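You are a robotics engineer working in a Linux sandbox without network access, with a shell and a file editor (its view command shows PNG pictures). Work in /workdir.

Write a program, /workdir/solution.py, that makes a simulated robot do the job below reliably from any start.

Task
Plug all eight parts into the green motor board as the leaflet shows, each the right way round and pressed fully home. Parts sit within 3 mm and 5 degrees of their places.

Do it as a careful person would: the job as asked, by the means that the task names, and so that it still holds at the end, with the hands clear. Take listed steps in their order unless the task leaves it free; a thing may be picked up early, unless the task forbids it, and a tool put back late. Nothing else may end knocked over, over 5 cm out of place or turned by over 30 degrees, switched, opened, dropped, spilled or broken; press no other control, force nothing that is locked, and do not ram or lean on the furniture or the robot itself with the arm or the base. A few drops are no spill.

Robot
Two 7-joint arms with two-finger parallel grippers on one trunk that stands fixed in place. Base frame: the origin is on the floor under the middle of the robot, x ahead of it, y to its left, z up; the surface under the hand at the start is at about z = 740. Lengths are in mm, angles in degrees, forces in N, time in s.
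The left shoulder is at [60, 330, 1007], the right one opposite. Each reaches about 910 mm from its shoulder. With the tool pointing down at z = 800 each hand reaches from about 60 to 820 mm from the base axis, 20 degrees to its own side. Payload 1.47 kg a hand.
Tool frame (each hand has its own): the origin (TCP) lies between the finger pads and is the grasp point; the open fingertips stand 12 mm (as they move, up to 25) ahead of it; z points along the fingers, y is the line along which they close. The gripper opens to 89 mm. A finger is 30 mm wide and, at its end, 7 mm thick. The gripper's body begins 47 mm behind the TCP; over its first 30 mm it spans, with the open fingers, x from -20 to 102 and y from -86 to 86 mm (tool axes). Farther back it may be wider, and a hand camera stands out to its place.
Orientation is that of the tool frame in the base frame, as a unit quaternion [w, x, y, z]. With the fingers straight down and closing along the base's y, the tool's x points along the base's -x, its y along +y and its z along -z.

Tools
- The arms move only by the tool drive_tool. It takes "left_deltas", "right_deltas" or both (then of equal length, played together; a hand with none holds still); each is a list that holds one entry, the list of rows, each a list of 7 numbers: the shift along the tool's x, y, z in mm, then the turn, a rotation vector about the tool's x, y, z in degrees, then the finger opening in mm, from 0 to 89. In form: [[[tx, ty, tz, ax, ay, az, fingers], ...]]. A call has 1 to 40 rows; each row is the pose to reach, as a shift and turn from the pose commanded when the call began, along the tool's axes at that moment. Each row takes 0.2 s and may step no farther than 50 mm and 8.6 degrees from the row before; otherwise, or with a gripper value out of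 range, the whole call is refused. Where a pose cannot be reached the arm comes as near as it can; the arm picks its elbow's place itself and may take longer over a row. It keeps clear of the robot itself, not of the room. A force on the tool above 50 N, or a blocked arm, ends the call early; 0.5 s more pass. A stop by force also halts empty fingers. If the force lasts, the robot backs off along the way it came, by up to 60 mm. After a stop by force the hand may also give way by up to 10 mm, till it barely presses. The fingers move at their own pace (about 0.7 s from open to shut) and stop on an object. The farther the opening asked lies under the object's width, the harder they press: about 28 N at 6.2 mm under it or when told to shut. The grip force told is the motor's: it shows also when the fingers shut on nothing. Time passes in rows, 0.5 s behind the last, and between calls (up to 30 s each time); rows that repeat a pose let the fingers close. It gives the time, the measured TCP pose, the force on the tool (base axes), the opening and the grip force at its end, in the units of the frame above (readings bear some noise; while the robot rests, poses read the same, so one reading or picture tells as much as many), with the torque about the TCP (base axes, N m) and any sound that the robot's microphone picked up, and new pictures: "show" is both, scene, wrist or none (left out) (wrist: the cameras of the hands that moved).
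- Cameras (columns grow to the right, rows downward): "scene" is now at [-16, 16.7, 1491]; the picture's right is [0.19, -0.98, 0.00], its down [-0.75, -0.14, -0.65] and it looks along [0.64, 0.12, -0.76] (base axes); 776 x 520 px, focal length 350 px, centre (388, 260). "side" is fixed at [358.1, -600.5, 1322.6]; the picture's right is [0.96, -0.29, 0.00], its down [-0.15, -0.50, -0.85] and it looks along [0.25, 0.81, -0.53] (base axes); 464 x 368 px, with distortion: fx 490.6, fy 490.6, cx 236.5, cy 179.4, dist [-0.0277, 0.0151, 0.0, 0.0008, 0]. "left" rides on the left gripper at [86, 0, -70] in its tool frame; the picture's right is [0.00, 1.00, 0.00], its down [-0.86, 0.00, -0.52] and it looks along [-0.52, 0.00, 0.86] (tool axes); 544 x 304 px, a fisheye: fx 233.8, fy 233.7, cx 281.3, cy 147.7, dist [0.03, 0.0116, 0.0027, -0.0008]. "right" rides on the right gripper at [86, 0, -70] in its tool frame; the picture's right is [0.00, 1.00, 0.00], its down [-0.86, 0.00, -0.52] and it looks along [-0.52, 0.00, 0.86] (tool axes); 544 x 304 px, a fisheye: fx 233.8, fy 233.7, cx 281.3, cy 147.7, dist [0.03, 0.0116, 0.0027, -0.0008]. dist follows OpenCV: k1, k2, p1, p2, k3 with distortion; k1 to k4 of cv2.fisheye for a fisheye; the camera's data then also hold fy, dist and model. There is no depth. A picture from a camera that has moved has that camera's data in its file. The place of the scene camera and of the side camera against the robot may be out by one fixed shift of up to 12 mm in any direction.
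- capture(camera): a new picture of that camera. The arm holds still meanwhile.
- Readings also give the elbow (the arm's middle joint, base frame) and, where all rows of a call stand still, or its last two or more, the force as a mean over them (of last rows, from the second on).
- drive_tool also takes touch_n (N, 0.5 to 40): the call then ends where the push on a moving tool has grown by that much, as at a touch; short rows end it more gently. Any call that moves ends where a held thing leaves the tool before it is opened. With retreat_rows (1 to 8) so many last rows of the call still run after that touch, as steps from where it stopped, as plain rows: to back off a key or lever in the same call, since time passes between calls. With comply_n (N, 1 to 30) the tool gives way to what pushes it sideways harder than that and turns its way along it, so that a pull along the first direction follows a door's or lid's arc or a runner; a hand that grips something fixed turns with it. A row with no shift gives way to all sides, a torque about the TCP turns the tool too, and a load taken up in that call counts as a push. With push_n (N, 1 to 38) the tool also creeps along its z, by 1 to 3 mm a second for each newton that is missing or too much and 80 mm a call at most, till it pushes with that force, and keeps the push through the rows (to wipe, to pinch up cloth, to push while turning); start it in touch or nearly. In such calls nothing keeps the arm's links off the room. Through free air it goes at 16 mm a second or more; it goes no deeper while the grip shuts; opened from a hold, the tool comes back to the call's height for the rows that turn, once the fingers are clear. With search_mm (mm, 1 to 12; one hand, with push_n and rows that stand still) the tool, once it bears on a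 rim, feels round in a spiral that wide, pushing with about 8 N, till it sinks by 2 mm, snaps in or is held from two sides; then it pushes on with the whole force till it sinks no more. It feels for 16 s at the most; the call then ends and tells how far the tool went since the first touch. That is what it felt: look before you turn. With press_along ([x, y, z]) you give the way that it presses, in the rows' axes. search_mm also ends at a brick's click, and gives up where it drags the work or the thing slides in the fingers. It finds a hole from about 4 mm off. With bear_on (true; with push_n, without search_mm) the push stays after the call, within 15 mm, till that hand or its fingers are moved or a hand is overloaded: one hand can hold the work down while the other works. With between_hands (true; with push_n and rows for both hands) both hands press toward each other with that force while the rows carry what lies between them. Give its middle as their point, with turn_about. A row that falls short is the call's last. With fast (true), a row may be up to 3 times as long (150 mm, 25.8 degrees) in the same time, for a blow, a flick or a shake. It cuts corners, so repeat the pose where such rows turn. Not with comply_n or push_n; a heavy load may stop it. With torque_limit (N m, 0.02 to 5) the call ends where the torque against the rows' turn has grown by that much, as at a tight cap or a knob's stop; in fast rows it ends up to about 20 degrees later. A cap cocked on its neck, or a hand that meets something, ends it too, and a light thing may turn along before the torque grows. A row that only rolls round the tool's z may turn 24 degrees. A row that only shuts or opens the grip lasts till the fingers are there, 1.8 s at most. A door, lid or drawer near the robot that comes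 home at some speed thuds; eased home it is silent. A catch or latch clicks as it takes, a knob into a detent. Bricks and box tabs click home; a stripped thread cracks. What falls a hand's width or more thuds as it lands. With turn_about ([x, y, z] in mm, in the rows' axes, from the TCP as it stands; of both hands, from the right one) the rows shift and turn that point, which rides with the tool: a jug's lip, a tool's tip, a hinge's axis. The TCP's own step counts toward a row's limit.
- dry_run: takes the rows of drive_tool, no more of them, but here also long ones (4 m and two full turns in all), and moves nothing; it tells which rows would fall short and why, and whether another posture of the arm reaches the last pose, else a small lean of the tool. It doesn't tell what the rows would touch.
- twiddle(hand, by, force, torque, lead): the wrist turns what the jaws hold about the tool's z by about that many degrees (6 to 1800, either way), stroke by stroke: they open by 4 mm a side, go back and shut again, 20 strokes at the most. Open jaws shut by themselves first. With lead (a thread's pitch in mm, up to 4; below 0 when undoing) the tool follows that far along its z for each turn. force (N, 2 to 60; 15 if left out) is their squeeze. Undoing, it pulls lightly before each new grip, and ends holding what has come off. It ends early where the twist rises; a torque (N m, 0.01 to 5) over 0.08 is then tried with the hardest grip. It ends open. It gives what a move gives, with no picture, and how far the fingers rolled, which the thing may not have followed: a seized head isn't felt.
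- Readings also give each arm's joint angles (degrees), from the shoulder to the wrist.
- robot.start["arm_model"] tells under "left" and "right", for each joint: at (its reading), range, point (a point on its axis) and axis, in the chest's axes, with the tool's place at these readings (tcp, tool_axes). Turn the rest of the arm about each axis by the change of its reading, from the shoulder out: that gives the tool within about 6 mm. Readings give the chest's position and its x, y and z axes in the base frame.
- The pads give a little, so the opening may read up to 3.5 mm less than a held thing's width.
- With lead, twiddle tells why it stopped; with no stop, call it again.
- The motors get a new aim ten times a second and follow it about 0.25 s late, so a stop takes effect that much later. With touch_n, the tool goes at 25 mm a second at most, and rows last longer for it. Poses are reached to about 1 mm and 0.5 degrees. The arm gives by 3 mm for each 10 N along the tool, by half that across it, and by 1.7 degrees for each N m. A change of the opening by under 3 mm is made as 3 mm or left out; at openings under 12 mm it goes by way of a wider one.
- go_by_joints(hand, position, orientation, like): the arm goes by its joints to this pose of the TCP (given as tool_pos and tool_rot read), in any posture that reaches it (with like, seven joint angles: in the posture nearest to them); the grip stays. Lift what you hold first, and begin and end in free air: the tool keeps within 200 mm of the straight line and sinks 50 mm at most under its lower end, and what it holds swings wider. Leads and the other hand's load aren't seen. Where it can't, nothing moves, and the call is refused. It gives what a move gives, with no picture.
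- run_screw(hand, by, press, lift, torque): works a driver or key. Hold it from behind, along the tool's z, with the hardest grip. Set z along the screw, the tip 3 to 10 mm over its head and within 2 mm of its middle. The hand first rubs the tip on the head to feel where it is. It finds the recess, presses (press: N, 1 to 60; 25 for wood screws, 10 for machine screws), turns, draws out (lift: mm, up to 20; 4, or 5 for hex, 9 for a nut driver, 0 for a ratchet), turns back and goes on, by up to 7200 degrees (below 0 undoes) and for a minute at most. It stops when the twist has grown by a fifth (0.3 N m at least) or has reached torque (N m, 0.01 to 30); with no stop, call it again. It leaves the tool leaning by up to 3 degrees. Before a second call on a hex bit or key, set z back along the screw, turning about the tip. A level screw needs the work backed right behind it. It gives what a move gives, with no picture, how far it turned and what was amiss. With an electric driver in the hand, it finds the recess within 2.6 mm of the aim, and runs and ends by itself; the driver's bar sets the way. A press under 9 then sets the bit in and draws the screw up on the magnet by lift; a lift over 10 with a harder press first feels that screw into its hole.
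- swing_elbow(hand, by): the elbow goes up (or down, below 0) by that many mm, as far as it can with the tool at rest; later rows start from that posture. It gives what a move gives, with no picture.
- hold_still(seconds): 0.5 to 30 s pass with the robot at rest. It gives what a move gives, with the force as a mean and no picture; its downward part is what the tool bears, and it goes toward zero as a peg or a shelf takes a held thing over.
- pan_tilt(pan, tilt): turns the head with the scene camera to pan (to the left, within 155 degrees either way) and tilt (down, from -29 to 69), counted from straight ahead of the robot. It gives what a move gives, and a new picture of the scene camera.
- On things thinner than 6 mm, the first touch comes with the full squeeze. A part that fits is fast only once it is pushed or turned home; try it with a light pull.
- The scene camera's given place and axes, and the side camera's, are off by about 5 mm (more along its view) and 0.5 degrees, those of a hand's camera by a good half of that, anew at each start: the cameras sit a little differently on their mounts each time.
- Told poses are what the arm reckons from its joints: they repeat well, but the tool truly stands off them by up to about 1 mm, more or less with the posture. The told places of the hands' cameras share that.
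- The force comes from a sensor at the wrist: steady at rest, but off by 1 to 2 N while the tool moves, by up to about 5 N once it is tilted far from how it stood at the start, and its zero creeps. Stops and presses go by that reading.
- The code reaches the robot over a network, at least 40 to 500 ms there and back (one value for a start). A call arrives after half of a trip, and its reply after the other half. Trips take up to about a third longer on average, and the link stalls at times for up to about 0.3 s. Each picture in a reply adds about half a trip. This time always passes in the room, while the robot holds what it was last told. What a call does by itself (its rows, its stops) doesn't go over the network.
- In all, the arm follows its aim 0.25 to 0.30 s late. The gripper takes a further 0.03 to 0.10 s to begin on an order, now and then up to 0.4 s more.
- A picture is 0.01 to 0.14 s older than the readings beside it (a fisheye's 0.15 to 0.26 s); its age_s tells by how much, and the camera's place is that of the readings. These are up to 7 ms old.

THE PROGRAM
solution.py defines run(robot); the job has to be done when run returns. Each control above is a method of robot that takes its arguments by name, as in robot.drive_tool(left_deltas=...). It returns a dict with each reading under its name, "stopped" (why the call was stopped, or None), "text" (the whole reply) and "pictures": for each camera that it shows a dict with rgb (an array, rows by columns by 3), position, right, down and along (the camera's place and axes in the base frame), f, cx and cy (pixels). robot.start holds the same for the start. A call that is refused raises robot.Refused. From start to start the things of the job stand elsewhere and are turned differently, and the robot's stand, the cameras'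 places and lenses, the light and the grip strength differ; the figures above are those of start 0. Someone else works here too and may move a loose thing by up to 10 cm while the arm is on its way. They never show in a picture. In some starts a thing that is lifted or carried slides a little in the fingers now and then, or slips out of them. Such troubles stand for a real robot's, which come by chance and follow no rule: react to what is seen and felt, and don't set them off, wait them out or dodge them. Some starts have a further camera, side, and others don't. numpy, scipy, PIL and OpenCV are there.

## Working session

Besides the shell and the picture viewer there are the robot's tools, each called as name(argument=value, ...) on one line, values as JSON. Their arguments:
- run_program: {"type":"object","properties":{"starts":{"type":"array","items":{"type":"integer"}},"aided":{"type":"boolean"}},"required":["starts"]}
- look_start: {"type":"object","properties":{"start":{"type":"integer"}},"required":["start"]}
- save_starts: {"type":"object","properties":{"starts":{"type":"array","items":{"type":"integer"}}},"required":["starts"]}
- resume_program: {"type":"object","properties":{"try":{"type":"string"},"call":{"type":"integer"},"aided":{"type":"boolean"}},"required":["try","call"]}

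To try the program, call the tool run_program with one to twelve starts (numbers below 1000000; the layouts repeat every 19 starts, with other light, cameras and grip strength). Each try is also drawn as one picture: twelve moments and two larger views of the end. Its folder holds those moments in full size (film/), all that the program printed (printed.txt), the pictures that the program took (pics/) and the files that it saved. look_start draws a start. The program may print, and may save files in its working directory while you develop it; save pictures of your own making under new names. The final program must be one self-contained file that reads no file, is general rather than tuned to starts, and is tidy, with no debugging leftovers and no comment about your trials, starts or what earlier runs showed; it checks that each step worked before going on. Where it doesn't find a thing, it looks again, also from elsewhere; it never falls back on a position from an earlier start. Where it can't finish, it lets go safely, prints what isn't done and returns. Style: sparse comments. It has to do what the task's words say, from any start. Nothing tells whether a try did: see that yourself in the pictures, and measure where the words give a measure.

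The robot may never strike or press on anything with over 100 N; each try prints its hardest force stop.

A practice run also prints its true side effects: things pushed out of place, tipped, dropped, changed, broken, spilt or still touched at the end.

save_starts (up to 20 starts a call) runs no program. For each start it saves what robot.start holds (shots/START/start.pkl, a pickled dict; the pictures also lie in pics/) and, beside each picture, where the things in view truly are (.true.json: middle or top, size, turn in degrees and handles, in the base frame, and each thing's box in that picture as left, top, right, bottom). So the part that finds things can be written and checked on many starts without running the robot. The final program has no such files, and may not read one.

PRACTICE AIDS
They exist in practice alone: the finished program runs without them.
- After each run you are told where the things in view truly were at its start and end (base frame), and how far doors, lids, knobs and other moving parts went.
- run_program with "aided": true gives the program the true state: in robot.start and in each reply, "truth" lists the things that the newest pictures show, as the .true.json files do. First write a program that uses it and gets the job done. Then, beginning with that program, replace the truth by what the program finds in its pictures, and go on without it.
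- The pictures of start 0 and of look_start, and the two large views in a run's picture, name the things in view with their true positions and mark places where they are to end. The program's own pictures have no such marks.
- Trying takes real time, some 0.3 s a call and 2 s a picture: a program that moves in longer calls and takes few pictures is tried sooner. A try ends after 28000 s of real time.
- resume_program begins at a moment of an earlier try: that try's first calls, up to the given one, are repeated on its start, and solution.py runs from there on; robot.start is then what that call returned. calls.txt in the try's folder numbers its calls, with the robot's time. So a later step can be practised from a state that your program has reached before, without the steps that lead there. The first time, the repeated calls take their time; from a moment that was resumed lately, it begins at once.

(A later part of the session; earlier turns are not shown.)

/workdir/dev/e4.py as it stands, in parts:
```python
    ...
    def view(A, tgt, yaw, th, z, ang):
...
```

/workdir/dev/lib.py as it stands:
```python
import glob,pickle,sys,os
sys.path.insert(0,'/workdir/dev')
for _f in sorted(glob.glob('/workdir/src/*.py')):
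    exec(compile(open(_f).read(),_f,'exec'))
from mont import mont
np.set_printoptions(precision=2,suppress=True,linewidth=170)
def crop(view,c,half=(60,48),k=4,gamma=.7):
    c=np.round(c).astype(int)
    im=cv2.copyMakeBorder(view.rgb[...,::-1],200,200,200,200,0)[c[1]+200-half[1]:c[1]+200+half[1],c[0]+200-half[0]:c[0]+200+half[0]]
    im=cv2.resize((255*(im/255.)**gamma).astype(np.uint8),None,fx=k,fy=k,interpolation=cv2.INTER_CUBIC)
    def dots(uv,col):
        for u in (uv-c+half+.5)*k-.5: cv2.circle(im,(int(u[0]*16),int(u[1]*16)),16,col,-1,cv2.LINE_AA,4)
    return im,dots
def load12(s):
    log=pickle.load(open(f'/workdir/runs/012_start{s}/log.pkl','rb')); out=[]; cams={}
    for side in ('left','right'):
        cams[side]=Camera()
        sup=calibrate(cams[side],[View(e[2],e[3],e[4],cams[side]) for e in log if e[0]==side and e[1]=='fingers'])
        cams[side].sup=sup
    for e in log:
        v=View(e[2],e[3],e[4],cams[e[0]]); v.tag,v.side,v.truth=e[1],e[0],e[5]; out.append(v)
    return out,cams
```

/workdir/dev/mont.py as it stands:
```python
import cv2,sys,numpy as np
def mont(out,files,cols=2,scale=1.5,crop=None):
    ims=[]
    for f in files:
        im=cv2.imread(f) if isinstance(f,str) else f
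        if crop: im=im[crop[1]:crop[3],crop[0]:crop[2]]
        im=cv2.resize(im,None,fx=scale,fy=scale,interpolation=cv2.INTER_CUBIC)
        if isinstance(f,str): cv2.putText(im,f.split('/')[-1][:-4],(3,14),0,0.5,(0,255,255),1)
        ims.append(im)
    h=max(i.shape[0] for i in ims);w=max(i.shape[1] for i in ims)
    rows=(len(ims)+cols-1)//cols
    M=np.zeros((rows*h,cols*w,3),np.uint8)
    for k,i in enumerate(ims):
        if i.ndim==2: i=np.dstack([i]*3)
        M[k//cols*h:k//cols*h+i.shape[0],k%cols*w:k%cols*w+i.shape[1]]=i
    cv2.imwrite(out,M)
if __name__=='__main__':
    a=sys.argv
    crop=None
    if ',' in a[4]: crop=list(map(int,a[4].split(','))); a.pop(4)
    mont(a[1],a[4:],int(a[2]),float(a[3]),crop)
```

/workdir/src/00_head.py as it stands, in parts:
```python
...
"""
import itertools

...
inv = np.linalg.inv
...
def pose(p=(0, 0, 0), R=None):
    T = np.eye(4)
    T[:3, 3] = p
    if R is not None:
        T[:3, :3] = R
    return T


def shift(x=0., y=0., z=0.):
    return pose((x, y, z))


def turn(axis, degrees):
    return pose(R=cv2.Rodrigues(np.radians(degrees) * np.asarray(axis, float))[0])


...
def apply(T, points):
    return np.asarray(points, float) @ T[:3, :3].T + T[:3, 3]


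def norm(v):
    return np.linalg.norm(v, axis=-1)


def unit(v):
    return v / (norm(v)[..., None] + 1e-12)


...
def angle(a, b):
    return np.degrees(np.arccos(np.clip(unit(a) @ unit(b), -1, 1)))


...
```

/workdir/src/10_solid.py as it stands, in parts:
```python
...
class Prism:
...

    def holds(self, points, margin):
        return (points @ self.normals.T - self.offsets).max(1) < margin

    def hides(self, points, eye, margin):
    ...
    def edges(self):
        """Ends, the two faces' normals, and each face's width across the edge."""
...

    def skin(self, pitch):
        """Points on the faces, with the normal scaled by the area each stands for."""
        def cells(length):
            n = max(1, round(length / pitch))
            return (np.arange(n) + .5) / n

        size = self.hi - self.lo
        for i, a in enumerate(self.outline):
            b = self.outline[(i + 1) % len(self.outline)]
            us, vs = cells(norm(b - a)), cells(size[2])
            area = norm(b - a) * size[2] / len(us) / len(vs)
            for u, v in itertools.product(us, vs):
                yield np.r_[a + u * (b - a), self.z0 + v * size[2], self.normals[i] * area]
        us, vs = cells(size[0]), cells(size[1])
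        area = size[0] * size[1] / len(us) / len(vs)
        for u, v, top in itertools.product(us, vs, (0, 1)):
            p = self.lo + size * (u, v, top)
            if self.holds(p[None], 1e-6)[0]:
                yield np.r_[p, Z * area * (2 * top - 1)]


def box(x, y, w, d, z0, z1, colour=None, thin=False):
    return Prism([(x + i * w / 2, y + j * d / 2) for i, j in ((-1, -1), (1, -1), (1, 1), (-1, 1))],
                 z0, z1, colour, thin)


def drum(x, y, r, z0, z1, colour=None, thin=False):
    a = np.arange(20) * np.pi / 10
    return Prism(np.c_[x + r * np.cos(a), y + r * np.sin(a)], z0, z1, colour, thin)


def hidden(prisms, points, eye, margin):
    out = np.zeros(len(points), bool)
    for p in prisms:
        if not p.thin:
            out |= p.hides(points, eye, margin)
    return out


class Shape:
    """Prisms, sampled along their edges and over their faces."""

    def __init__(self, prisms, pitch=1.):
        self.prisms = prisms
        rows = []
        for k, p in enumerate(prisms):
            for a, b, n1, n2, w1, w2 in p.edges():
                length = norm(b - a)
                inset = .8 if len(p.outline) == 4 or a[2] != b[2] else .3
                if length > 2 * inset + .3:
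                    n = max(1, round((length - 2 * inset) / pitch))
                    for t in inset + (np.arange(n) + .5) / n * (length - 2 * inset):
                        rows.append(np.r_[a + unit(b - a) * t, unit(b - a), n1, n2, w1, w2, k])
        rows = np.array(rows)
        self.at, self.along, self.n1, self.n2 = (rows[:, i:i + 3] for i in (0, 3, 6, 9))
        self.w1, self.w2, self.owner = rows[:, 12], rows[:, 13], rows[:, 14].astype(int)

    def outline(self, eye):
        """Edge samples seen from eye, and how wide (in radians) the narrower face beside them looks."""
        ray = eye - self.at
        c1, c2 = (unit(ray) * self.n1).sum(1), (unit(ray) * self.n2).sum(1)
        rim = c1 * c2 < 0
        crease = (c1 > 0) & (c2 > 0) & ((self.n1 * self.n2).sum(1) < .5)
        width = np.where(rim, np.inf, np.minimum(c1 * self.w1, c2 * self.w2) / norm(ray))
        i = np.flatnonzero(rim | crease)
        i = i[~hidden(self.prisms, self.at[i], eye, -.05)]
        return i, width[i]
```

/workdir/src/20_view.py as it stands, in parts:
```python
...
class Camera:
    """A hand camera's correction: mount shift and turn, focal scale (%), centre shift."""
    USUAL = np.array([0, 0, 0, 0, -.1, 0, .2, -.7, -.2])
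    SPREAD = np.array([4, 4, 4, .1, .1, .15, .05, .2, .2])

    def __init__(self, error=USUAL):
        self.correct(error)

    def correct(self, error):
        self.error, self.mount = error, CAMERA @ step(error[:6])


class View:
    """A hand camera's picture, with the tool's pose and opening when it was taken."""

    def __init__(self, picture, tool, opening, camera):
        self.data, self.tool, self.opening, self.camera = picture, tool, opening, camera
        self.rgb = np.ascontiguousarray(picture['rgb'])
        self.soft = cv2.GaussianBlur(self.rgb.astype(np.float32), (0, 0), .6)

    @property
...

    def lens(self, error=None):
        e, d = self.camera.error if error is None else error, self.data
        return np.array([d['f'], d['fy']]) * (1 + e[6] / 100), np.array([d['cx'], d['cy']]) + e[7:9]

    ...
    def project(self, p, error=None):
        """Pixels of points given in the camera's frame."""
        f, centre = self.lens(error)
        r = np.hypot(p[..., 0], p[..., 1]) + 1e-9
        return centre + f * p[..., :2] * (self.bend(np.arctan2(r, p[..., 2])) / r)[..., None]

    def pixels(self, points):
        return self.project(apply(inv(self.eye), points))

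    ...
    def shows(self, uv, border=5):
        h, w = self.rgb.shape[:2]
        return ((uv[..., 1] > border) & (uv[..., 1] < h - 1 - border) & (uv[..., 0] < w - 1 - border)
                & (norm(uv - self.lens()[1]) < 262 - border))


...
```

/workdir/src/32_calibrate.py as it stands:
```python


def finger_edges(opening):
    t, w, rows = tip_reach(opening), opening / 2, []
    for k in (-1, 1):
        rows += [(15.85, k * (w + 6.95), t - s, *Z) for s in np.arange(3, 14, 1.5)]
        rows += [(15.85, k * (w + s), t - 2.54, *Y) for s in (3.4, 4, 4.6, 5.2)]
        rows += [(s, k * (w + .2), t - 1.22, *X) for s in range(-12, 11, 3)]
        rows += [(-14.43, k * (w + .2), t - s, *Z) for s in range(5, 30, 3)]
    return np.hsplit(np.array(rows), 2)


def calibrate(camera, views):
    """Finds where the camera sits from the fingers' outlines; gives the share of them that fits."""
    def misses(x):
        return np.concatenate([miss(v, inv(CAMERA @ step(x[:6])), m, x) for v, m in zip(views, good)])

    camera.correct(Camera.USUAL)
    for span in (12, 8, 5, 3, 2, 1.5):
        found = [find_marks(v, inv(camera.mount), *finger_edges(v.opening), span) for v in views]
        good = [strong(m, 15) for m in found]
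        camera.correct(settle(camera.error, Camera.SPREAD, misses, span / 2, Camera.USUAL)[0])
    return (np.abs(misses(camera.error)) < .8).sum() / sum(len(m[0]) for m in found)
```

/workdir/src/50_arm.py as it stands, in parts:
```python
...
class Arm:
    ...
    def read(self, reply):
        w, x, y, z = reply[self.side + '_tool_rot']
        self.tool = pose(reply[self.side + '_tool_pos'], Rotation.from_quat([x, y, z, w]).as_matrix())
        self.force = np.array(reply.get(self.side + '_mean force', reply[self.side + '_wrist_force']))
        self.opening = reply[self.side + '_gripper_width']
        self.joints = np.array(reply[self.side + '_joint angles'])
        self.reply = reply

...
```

```bash
cd /workdir; export OMP_NUM_THREADS=1 OPENBLAS_NUM_THREADS=1; cat > src/15_models.py <<'E'


# ---------------------------------------------------------------- the things

TABLE = 740.
PCB_HIGH, FOAM_HIGH = 17.6, 12.
HEADER, PIN = 8.4, 6.


def resting_poses(prisms, centre, order):
    """The ways a part can lie on the level z = 0, with its centre over the origin."""
    planes = ConvexHull(np.concatenate([p.corners for p in prisms])).equations
    found, poses = [], []
    for *n, offset in sorted(planes.tolist(), key=lambda e: e[2]):
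        n = np.array(n)
        high = -offset - n @ centre
        twin = {0: np.r_[norm(n[:2]), 0, n[2]], 1: n, 2: n * (-1, -1, 1)}[order]
        if (planes @ np.r_[centre + high * n, 1]).max() > 1e-6 or any(angle(n, m) < 15 or angle(twin, m) < 15
                                                                       for m in found):
            continue
        found += [n, twin]
        poses.append(shift(z=high) @ turn(unit(np.cross(n, -Z) + 1e-9 * X), angle(n, -Z)) @ pose(-centre))
    return poses


class Kind:
    """A part; its frame lies at the middle of its foot, turned as on the board.

    order: its symmetry about z (0 if round); handles: (prism, closing axis) pairs; seat: the foot's height
    over the board when home; travel: how far it goes in; split: the height at which two hands share it;
    crown: where to press.
    """

    def __init__(self, name, prisms, handles, order=2, seat=HEADER - PIN, travel=PIN, split=13., crown=None):
        self.name, self.prisms, self.order = name, prisms, order
        self.seat, self.travel, self.split = seat, travel, split
        self.handles = [(prisms[i], np.array(axis, float)) for i, axis in handles]
        self.colours = list(dict.fromkeys(p.colour for p in prisms))
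        self.shape = Shape([p for p in prisms if not p.thin])
        self.height = max(p.z1 for p in prisms)
        self.crown = np.array(crown or (0, 0, self.height), float)
        self.middle = np.average([(p.lo + p.hi) / 2 for p in prisms], 0, [(p.hi - p.lo).prod() for p in prisms])
        self.rests = resting_poses(prisms, self.middle, order)
        self.cloud = cloud(prisms, 2)


def pins(x, y, w, d, high=PIN):
    return [box(k * x, k * y, w, d, 0, high, 'pin', True) for k in (-1, 1)]


CPU = Kind('processor module', [
    box(0, 0, 47.8, 23.8, 8.5, 10, 'blue'), box(-18.5, 0, 12.8, 11.9, 10, 20.4, 'grey'),
    box(6, 0, 20, 15, 10, 12.4, 'grey'), *pins(0, 10.2, 39, .7, 8.5)],
    [(0, Y), (0, X), (1, Y), (1, X)], 1, split=12., crown=(4, 0, 12.4))
DRIVER = Kind('motor driver', [
    box(0, 0, 19.9, 29.9, 8.5, 10, 'purple'), box(0, -4, 12.9, 13.9, 10, 22.3, 'grey'),
    drum(0, 10, 4, 10, 17, 'yellow'), *pins(8.2, 0, .7, 18.5, 8.5)],
    [(1, X), (0, X), (0, Y)], 1, split=13., crown=(0, -2, 22.3))
RELAY = Kind('relay', [
    box(0, 0, 21.6, 17.6, 7.6, 29.3, 'orange'), box(0, 0, 22, 18, 6, 7.6, 'black'), *pins(7, 0, .7, 11)],
    [(0, X), (0, Y)], split=17.)
FUSE = Kind('fuse', [
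    box(0, 0, 4.8, 18.4, 6, 19, 'red'), box(0, 0, 5.6, 18.8, 19, 20.5, 'red'),
    box(0, -4.6, .8, 5.2, 0, 6, 'grey'), box(0, 4.6, .8, 5.2, 0, 6, 'grey')], [(0, Y)], split=12.5)
PLUG = Kind('terminal plug', [box(0, 0, 14.8, 21.8, 6.1, 20.5, 'green'), *pins(4, 0, .7, 16)],
            [(0, X), (0, Y)], split=12.5)
KNOB = Kind('speed knob', [drum(0, 0, 9.1, 0, 16, 'black'), drum(0, 0, 6.6, 16, 16.6, 'grey')],
            [(0, turn(Z, a)[:3, 0]) for a in range(0, 180, 15)], 0, seat=8.4, travel=10., split=7.5)
HOLDER = Kind('fuse holder', [box(0, 0, 8.5, 22.5, 0, 6, 'black')], [])
HOLDER.rests = HOLDER.rests[:1]
KINDS = [CPU, DRIVER, RELAY, FUSE, PLUG, KNOB, HOLDER]

# The leaflet's steps, with each socket's place on the board.
SOCKETS = [(CPU, -46, -24), (DRIVER, -58, 25), (DRIVER, -16, 25), (DRIVER, 26, 25),
           (RELAY, 42, -24), (FUSE, 73, -24), (PLUG, 66, 25), (KNOB, 6, -24)]
OUTLINES = [(-46, -24, 51.6, 27.6), (-58, 25, 23.6, 33.6), (-16, 25, 23.6, 33.6), (26, 25, 23.6, 33.6),
            (42, -24, 25.6, 21.6), (73, -24, 9.6, 22.6), (66, 25, 18.6, 25.6), (6, -24, 21.6, 21.6)]
FITTINGS = ([box(x + k * 8.2, 25, 4.05, 22.1, 0, HEADER) for x in (-58, -16, 26) for k in (-1, 1)]
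            + [box(66 + k * 4, 25, 4.05, 19.6, 0, HEADER) for k in (-1, 1)]
            + [box(-46, -24 + k * 10.2, 42.4, 4.05, 0, HEADER) for k in (-1, 1)]
            + [box(42 + k * 7, -24, 4.05, 14.5, 0, HEADER) for k in (-1, 1)]
            + [box(73, -24, 4.05, 17.1, 0, HEADER), box(6, -24, 12, 12, 0, 8), drum(6, -24, 3, 8, 18.4)])
PCB, STAND = box(0, 0, 169.9, 109.9, -1.6, 0), box(0, 0, 190, 130, -PCB_HIGH, 6 - PCB_HIGH)
BOARD = Shape(FITTINGS + [PCB], 2.5)
TRAY = box(0, 0, 170, 190, -FOAM_HIGH, 0)


def printed_lines():
    rows = []
    for x, y, w, d in OUTLINES:
        for k in (-.5, .5):
            rows += [(x + k * w, y + t, 0, *Y) for t in np.arange(2 - d / 2, d / 2 - 1.9, 1.5)]
            rows += [(x + t, y + k * d, 0, *X) for t in np.arange(2 - w / 2, w / 2 - 1.9, 1.5)]
    return np.hsplit(np.array(rows), 2)


LINE_AT, LINE_ALONG = printed_lines()


def tip_reach(opening):
    """How far the fingertips stand ahead of the TCP."""
    return np.sqrt(55 ** 2 - ((opening - 17) / 2) ** 2) - 29.3


def fingers(opening):
    t, w = tip_reach(opening), opening / 2
    return [p for k in (-1, 1) for p in (
        box(0, k * (w + 3.5), 30, 7, t - 40, t - .8), box(0, k * (w + 9.5), 17, 5, t - 40, t - 5),
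        box(0, k * (w + 12), 30, 22, t - 75, t - 38))]


def in_sight(view, points, others=(), margin=.6):
    """Which of these points (base frame) neither the gripper nor the (prisms, pose) pairs hide."""
    eye, ok = view.eye[:3, 3], np.ones(len(points), bool)
    palm = box(0, 0, 42, 110, -90, -47)
    for prisms, T in [(fingers(view.opening) + [palm], view.tool), *others]:
        back = inv(T)
        ok &= ~hidden(prisms, apply(back, points), apply(back, eye), margin)
    return ok
E
python3 - <<'E'
s=open('src/10_solid.py').read()
a=s.index("    def skin("); b=s.index("def box(")
s=s[:a]+'''
def cloud(prisms, pitch):
    """Points over the prisms' faces and edges."""
    points = []
    for p in prisms:
        axes = [np.linspace(a, b, int(np.ceil((b - a) / pitch)) + 1) for a, b in zip(p.lo, p.hi)]
        grid = np.stack(np.meshgrid(*axes), -1).reshape(-1, 3)
        depth = -p.outside(grid)
        points += [p.corners, grid[(depth > -1e-6) & (depth < pitch * .7)]]
    return np.concatenate(points)


'''+s[b:]
s=s.replace('''    def holds(self, points, margin):
        return (points @ self.normals.T - self.offsets).max(1) < margin
''','''    def outside(self, points):
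        """How far points lie outside (below 0: inside)."""
        return (points @ self.normals.T - self.offsets).max(-1)
''').replace('"""Prisms, sampled along their edges and over their faces."""','"""Prisms, sampled along their edges."""')
s=s.replace('''        for k, p in enumerate(prisms):
            for a, b, n1''','''        for p in prisms:
            for a, b, n1''').replace("n1, n2, w1, w2, k])","n1, n2, w1, w2])").replace("self.w1, self.w2, self.owner = rows[:, 12], rows[:, 13], rows[:, 14].astype(int)","self.w1, self.w2 = rows[:, 12], rows[:, 13]")
open('src/10_solid.py','w').write(s)

s=open('src/20_view.py').read()
s=s.replace('''    def __init__(self, error=USUAL):
        self.correct(error)
''','''    def __init__(self, error=USUAL):
        self.white = np.array([1.02, 1.03, .95])
        self.correct(error)
''').replace("SPREAD = np.array([4, 4, 4,","SPREAD = np.array([4, 4, 6,")
s=s.replace('''class View:''','''# hue range, then saturation range, with the table's colour taken as grey
COLOURS = {'red': (-7, 10, .52, 1), 'orange': (11, 27, .6, 1), 'yellow': (36, 62, .5, 1), 'green': (95, 131, .28, .62),
           'board': (131, 165, .28, 1), 'blue': (205, 242, .3, 1), 'purple': (255, 315, .22, 1),
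           'tray': (-26, 45, .24, .6), 'grey': (0, 360, 0, .2)}


class View:''')
s=s.replace('''    def lens(self''','''    @functools.cached_property
    def masks(self):
        hue, sat, value = cv2.split(cv2.cvtColor((self.soft / self.camera.white).astype(np.float32), cv2.COLOR_RGB2HSV))
        value /= np.median(value[(sat < .15) & (value > 50)])
        masks = {name: ((hue - a) % 360 <= b - a) & (sat >= s0) & (sat <= s1) & (value > .2)
                 for name, (a, b, s0, s1) in COLOURS.items()}
        masks['black'] = (value < .42) & (sat < .5) & ~masks['board'] & ~masks['green']
        masks['grey'] &= ~masks['black']
        detail = norm(self.soft - cv2.GaussianBlur(self.soft, (0, 0), 1.6)) / norm(self.soft + 20)
        gold = self.soft[..., 1] / self.camera.white[1] > 1.08 * self.soft[..., 2] / self.camera.white[2]
        masks['pin'] = gold & (cv2.blur(detail, (3, 3)) > .015) & (hue < 65) & ~masks['orange']
        return masks

    @functools.cached_property
    def clear(self):
        """Where the picture shows more than the gripper and the lens's rim."""
        rows, columns = np.indices(self.rgb.shape[:2])
        blind = np.uint8(~self.shows(np.dstack([columns, rows]), 1))
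        self.paint(blind, fingers(self.opening), self.tool, 1)
        blind[round(self.pixels(apply(self.tool, (17, 0, tip_reach(self.opening) - 36)))[1]):] = 1
        return cv2.dilate(blind, np.ones((5, 5))) == 0

    def paint(self, canvas, prisms, T, ink, corner=(0, 0)):
        """Draws the prisms from far to near; ink may be a dict by colour."""
        back = inv(self.eye) @ T
        eye = inv(back)[:3, 3]
        for p in sorted(prisms, key=lambda p: -abs((p.z0 + p.z1) / 2 - eye[2])):
            uv = self.project(apply(back, p.corners)) - corner
            cv2.fillConvexPoly(canvas, cv2.convexHull(np.int32(uv * 16 + .5)),
                               ink[p.colour] if isinstance(ink, dict) else ink, cv2.LINE_8, 4)

    def lens(self''')
open('src/20_view.py','w').write(s)
s=open('src/00_head.py').read()
s=s.replace("import itertools","import functools\nimport itertools")
open('src/00_head.py','w').write(s)
s=open('src/32_calibrate.py').read()
s=s.replace("    camera.correct(Camera.USUAL)\n","    table = np.median(views[0].rgb[60:200, 200:360].reshape(-1, 3), 0)\n    camera.white = table / table.mean()\n    camera.correct(Camera.USUAL)\n")
s=s.replace('''"""Finds where the camera sits from the fingers' outlines; gives the share of them that fits."""''','''"""Finds the camera's place from the fingers' outlines over the bare table; gives the share that fits."""''')
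open('src/32_calibrate.py','w').write(s)
E
cat > dev/t.py <<'E'
exec(open('dev/lib.py').read())
for k in KINDS: print(k.name,k.middle,len(k.cloud),[(round(angle(T[:3,2],Z)),T[2,:3].round(1).tolist()) for T in k.rests])
COL={'tray':(200,170,255),'grey':(150,150,150),'board':(0,90,0),'red':(0,0,255),'orange':(0,140,255),'yellow':(0,255,255),'green':(0,255,0),'blue':(255,0,0),'purple':(200,0,130),'black':(40,40,40),'pin':(255,255,0)}
def lab(v):
    im=np.full(v.rgb.shape,255,np.uint8)
    for n,c in COL.items(): im[v.masks[n]]=c
    im[~v.clear]=im[~v.clear]//2+v.rgb[~v.clear]//2
    return im
ims=[]
for s,k in ((0,2),(8,5),(15,0),(6,5)):
    V,cams=load12(s); ims.append(lab([v for v in V if v.tag=='tray'][k]))
ims.append(lab([v for v in V if v.tag=='board'][0])); ims.append(lab([v for v in V if v.tag=='yaw'][0]))
mont('v/a.png',ims,2,1.6)
E
python3 dev/t.py
```

```text
processor module [-5.58  0.   11.15] 1733 [(0, [0.0, 0.0, 1.0]), (62, [0.9, 0.0, 0.5]), (90, [1.0, 0.0, 0.0]), (120, [0.0, 0.9, -0.5]), (120, [0.0, -0.9, -0.5]), (164, [-0.3, 0.0, -1.0])]
motor driver [ 0.   -1.15 13.5 ] 1034 [(0, [0.0, 0.0, 1.0]), (56, [0.0, -0.8, 0.6]), (56, [0.0, 0.8, 0.6]), (98, [0.0, -1.0, -0.1]), (106, [1.0, 0.0, -0.3]), (106, [-1.0, 0.0, -0.3]), (108, [0.0, 1.0, -0.3]), (132, [0.5, -0.5, -0.7]), (132, [-0.5, -0.5, -0.7]), (154, [0.0, -0.4, -0.9]), (180, [0.0, 0.0, -1.0])]
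relay [ 0.    0.   17.47] 1024 [(0, [0.0, 0.0, 1.0]), (91, [0.0, 1.0, -0.0]), (91, [1.0, 0.0, -0.0]), (180, [0.0, 0.0, -1.0])]
fuse [ 0.    0.   12.99] 428 [(0, [0.0, 0.0, 1.0]), (88, [-1.0, 0.0, 0.0]), (89, [0.0, 1.0, 0.0]), (180, [0.0, 0.0, -1.0])]
terminal plug [ 0.    0.   13.01] 650 [(0, [0.0, 0.0, 1.0]), (90, [0.0, 1.0, 0.0]), (90, [1.0, 0.0, 0.0]), (180, [0.0, 0.0, -1.0])]
speed knob [0.   0.   8.16] 402 [(0, [0.0, 0.0, 1.0]), (90, [0.9, 0.5, 0.0]), (180, [0.0, 0.0, -1.0])]
fuse holder [0. 0. 3.] 232 [(0, [0.0, 0.0, 1.0])]
```

View /workdir/v/a.png

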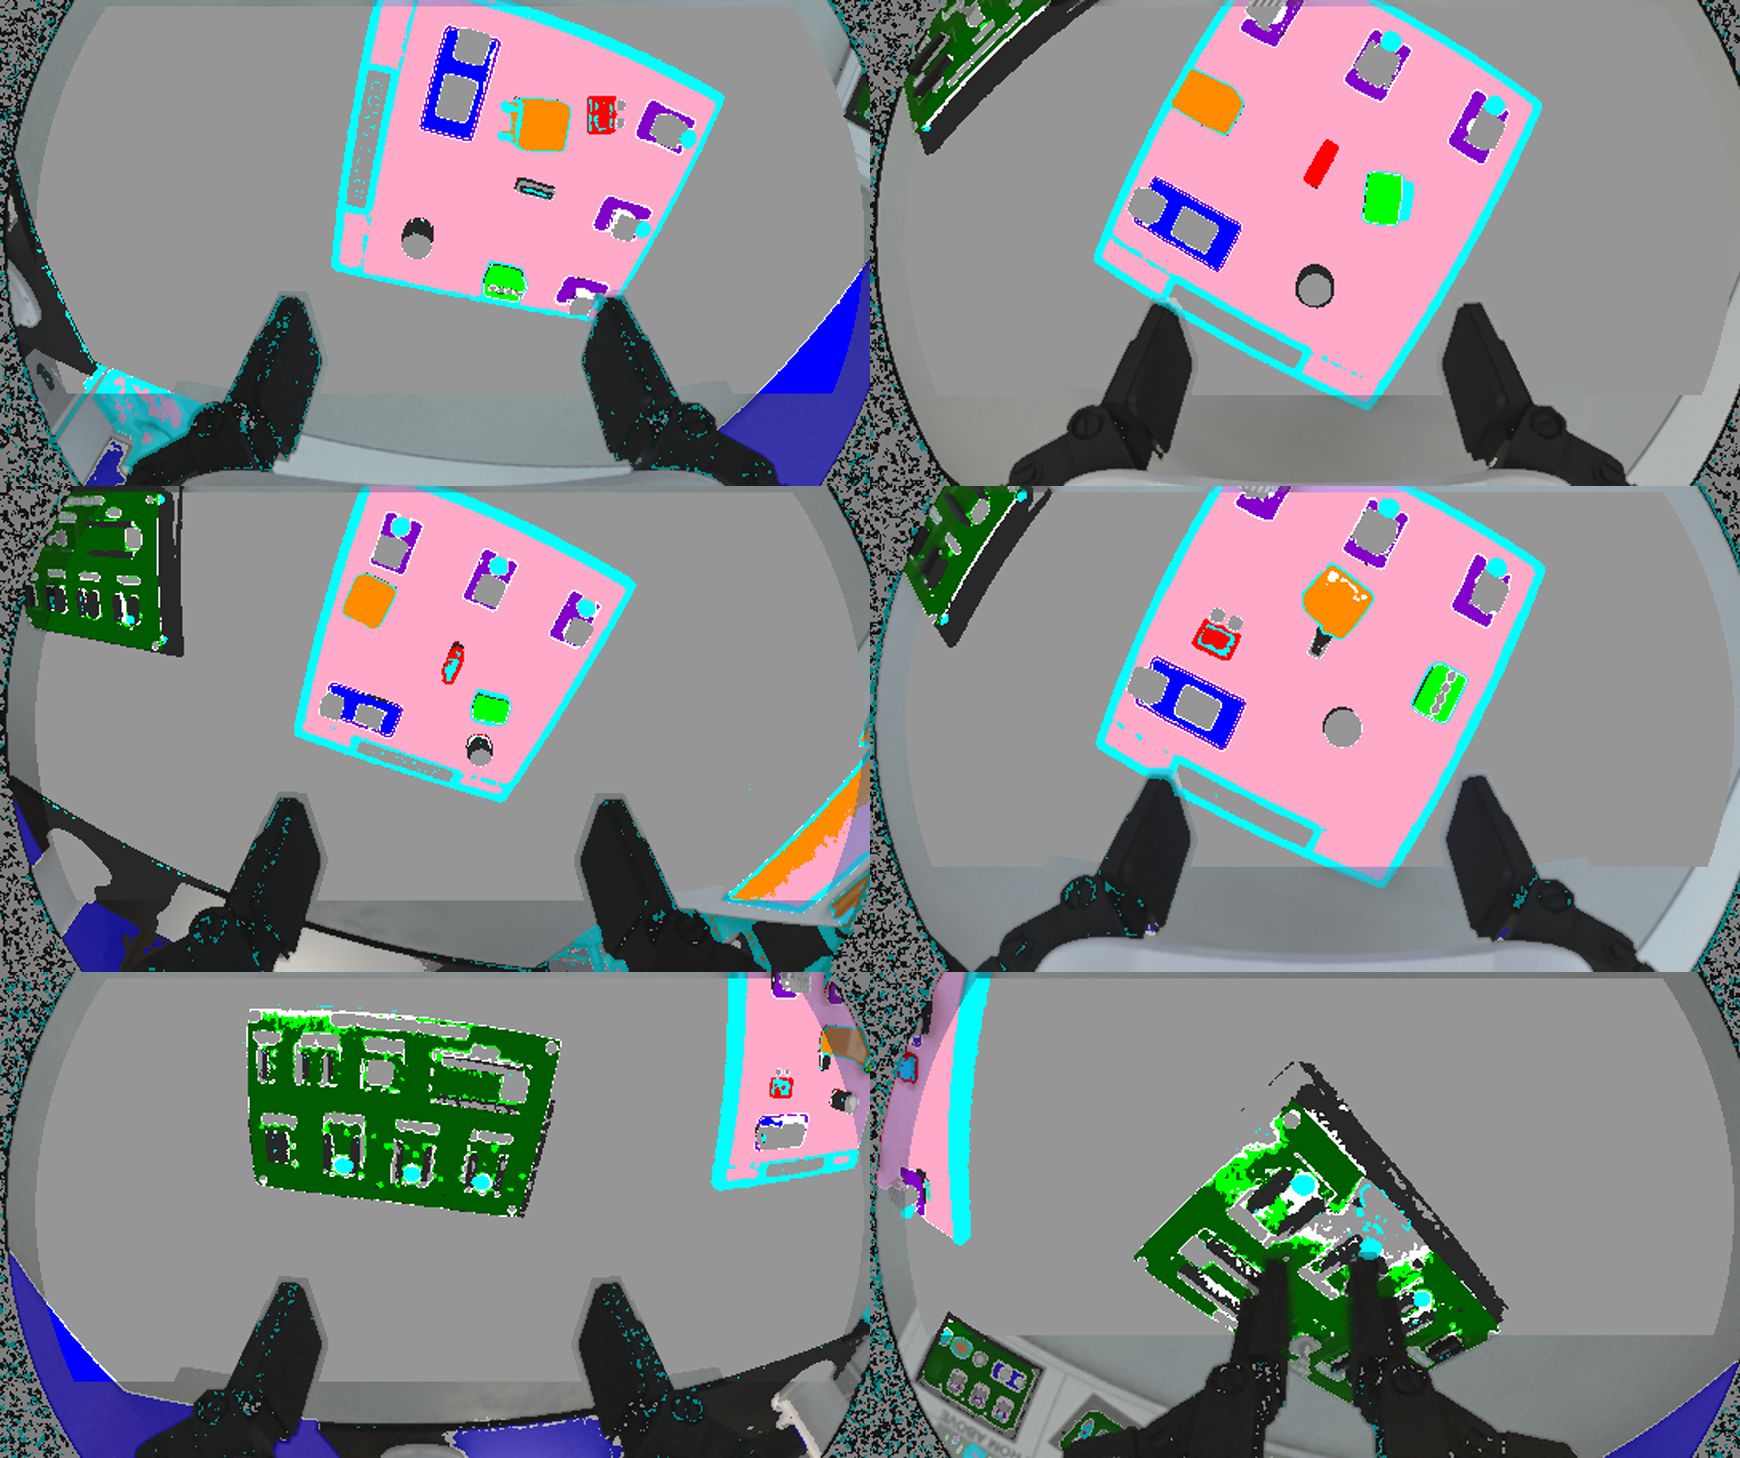

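```bash
cd /workdir; ls; ls src dev runs; wc -l src/*; cat src/00_head.py src/10_solid.py
```

```text
__pycache__
dev
pics
runs
shots
solution.py
src
start0
v
dev:
b17.pkl
base.py
bb2.py
bundle_board.py
cal.py
cals.pkl
cam.py
e1.py
e10.py
e11.py
e2.py
e3.py
e4.py
e5.py
e6.py
e7.py
e8.py
e9.py
fit_board.py
fit_parts.py
fp.npy
kin.py
lib.py
mk.sh
mont.py
shapefit.py
t.py

runs:
002_start13
003_start13
004_start10
005_start17
006_start17
007_start17
008_start17
009_start17
010_start17
011_start17
012_start0
012_start13
012_start14
012_start15
012_start16
012_start6
012_start7
012_start8

src:
00_head.py
10_solid.py
15_models.py
20_view.py
30_track.py
32_calibrate.py
45_reach.py
50_arm.py
   89 src/00_head.py
   99 src/10_solid.py
  119 src/15_models.py
  160 src/20_view.py
   45 src/30_track.py
   25 src/32_calibrate.py
   47 src/45_reach.py
   38 src/50_arm.py
  622 total
"""Plugs the eight parts into the motor board in the leaflet's order.

Lengths are in mm and angles in degrees; poses are 4 x 4 matrices.
"""
import functools
import itertools

import cv2
import numpy as np
from scipy.spatial import ConvexHull
from scipy.spatial.transform import Rotation

X, Y, Z = np.eye(3)
inv = np.linalg.inv


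class Trouble(Exception):
    """A step didn't work."""


# ---------------------------------------------------------------- geometry

def pose(p=(0, 0, 0), R=None):
    T = np.eye(4)
    T[:3, 3] = p
    if R is not None:
        T[:3, :3] = R
    return T


def shift(x=0., y=0., z=0.):
    return pose((x, y, z))


def turn(axis, degrees):
    return pose(R=cv2.Rodrigues(np.radians(degrees) * np.asarray(axis, float))[0])


def step(d):
    """The pose for a shift d[:3] and a rotation vector d[3:]."""
    return pose(d[:3], cv2.Rodrigues(np.radians(d[3:6]))[0])


def unstep(T):
    return np.r_[T[:3, 3], Rotation.from_matrix(T[:3, :3]).as_rotvec(degrees=True)]


def apply(T, points):
    return np.asarray(points, float) @ T[:3, :3].T + T[:3, 3]


def norm(v):
    return np.linalg.norm(v, axis=-1)


def unit(v):
    return v / (norm(v)[..., None] + 1e-12)


def wrap(a):
    return (a + 180) % 360 - 180


def heading(v):
    return np.degrees(np.arctan2(v[1], v[0]))


def angle(a, b):
    return np.degrees(np.arccos(np.clip(unit(a) @ unit(b), -1, 1)))


def gap(A, B):
    """Distance and angle between two poses."""
    d = unstep(inv(A) @ B)
    return norm(d[:3]), norm(d[3:])


def blend(A, B, t):
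    return A @ step(t * unstep(inv(A) @ B))


def raised(T, dz):
    return shift(z=dz) @ T


def aim(p, azimuth, lean=0.):
    """A tool pose with its camera side toward azimuth, and raised by lean."""
    return pose(p) @ turn(Z, azimuth) @ turn(Y, -lean) @ turn(X, 180)


# ---------------------------------------------------------------- solids

class Prism:
    """An upright convex block. Thin ones are drawn, but hide nothing."""

    def __init__(self, outline, z0, z1, colour, thin=False):
        self.outline, self.z0, self.z1 = np.array(outline, float), z0, z1
        self.colour, self.thin = colour, thin
        along = unit(np.roll(self.outline, -1, 0) - self.outline)
        sides = np.c_[along[:, 1], -along[:, 0], np.zeros(len(along))]
        self.normals = np.r_[sides, [Z, -Z]]
        self.offsets = np.r_[(sides[:, :2] * self.outline).sum(1), z1, -z0]
        self.corners = np.array([[x, y, z] for z in (z0, z1) for x, y in self.outline])
        self.lo, self.hi = self.corners.min(0), self.corners.max(0)

    def outside(self, points):
        """How far points lie outside (below 0: inside)."""
        return (points @ self.normals.T - self.offsets).max(-1)

    def hides(self, points, eye, margin):
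        ray = eye - points
        rate = ray @ self.normals.T
        room = self.offsets + margin - points @ self.normals.T
        t = room / np.where(np.abs(rate) < 1e-9, 1e-9, rate)
        enter = np.where(rate < -1e-9, t, 0).max(1)
        leave = np.where(rate >= -1e-9, t, 1).min(1)
        return np.maximum(enter, 0) < np.minimum(leave, 1)

    def edges(self):
        """Ends, the two faces' normals, and each face's width across the edge."""
        n, high = len(self.outline), self.z1 - self.z0
        for i in range(n):
            a, b, side = self.outline[i], self.outline[(i + 1) % n], self.normals[i]
            across = np.ptp(self.outline @ side[:2])
            yield np.r_[a, self.z1], np.r_[b, self.z1], side, Z, high, across
            yield np.r_[a, self.z0], np.r_[b, self.z0], side, -Z, high, across
            yield (np.r_[a, self.z0], np.r_[a, self.z1], side, self.normals[(i - 1) % n],
                   norm(b - a), norm(a - self.outline[i - 1]))


def cloud(prisms, pitch):
    """Points over the prisms' faces and edges."""
    points = []
    for p in prisms:
        axes = [np.linspace(a, b, int(np.ceil((b - a) / pitch)) + 1) for a, b in zip(p.lo, p.hi)]
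        grid = np.stack(np.meshgrid(*axes), -1).reshape(-1, 3)
        depth = -p.outside(grid)
        points += [p.corners, grid[(depth > -1e-6) & (depth < pitch * .7)]]
    return np.concatenate(points)


def box(x, y, w, d, z0, z1, colour=None, thin=False):
    return Prism([(x + i * w / 2, y + j * d / 2) for i, j in ((-1, -1), (1, -1), (1, 1), (-1, 1))],
                 z0, z1, colour, thin)


def drum(x, y, r, z0, z1, colour=None, thin=False):
    a = np.arange(20) * np.pi / 10
    return Prism(np.c_[x + r * np.cos(a), y + r * np.sin(a)], z0, z1, colour, thin)


def hidden(prisms, points, eye, margin):
    out = np.zeros(len(points), bool)
    for p in prisms:
        if not p.thin:
            out |= p.hides(points, eye, margin)
    return out


class Shape:
    """Prisms, sampled along their edges."""

    def __init__(self, prisms, pitch=1.):
        self.prisms = prisms
        rows = []
        for p in prisms:
            for a, b, n1, n2, w1, w2 in p.edges():
                length = norm(b - a)
                inset = .8 if len(p.outline) == 4 or a[2] != b[2] else .3
                if length > 2 * inset + .3:
                    n = max(1, round((length - 2 * inset) / pitch))
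                    for t in inset + (np.arange(n) + .5) / n * (length - 2 * inset):
                        rows.append(np.r_[a + unit(b - a) * t, unit(b - a), n1, n2, w1, w2])
        rows = np.array(rows)
        self.at, self.along, self.n1, self.n2 = (rows[:, i:i + 3] for i in (0, 3, 6, 9))
        self.w1, self.w2 = rows[:, 12], rows[:, 13]

    def outline(self, eye):
        """Edge samples seen from eye, and how wide (in radians) the narrower face beside them looks."""
        ray = eye - self.at
        c1, c2 = (unit(ray) * self.n1).sum(1), (unit(ray) * self.n2).sum(1)
        rim = c1 * c2 < 0
        crease = (c1 > 0) & (c2 > 0) & ((self.n1 * self.n2).sum(1) < .5)
        width = np.where(rim, np.inf, np.minimum(c1 * self.w1, c2 * self.w2) / norm(ray))
        i = np.flatnonzero(rim | crease)
        i = i[~hidden(self.prisms, self.at[i], eye, -.05)]
        return i, width[i]
```

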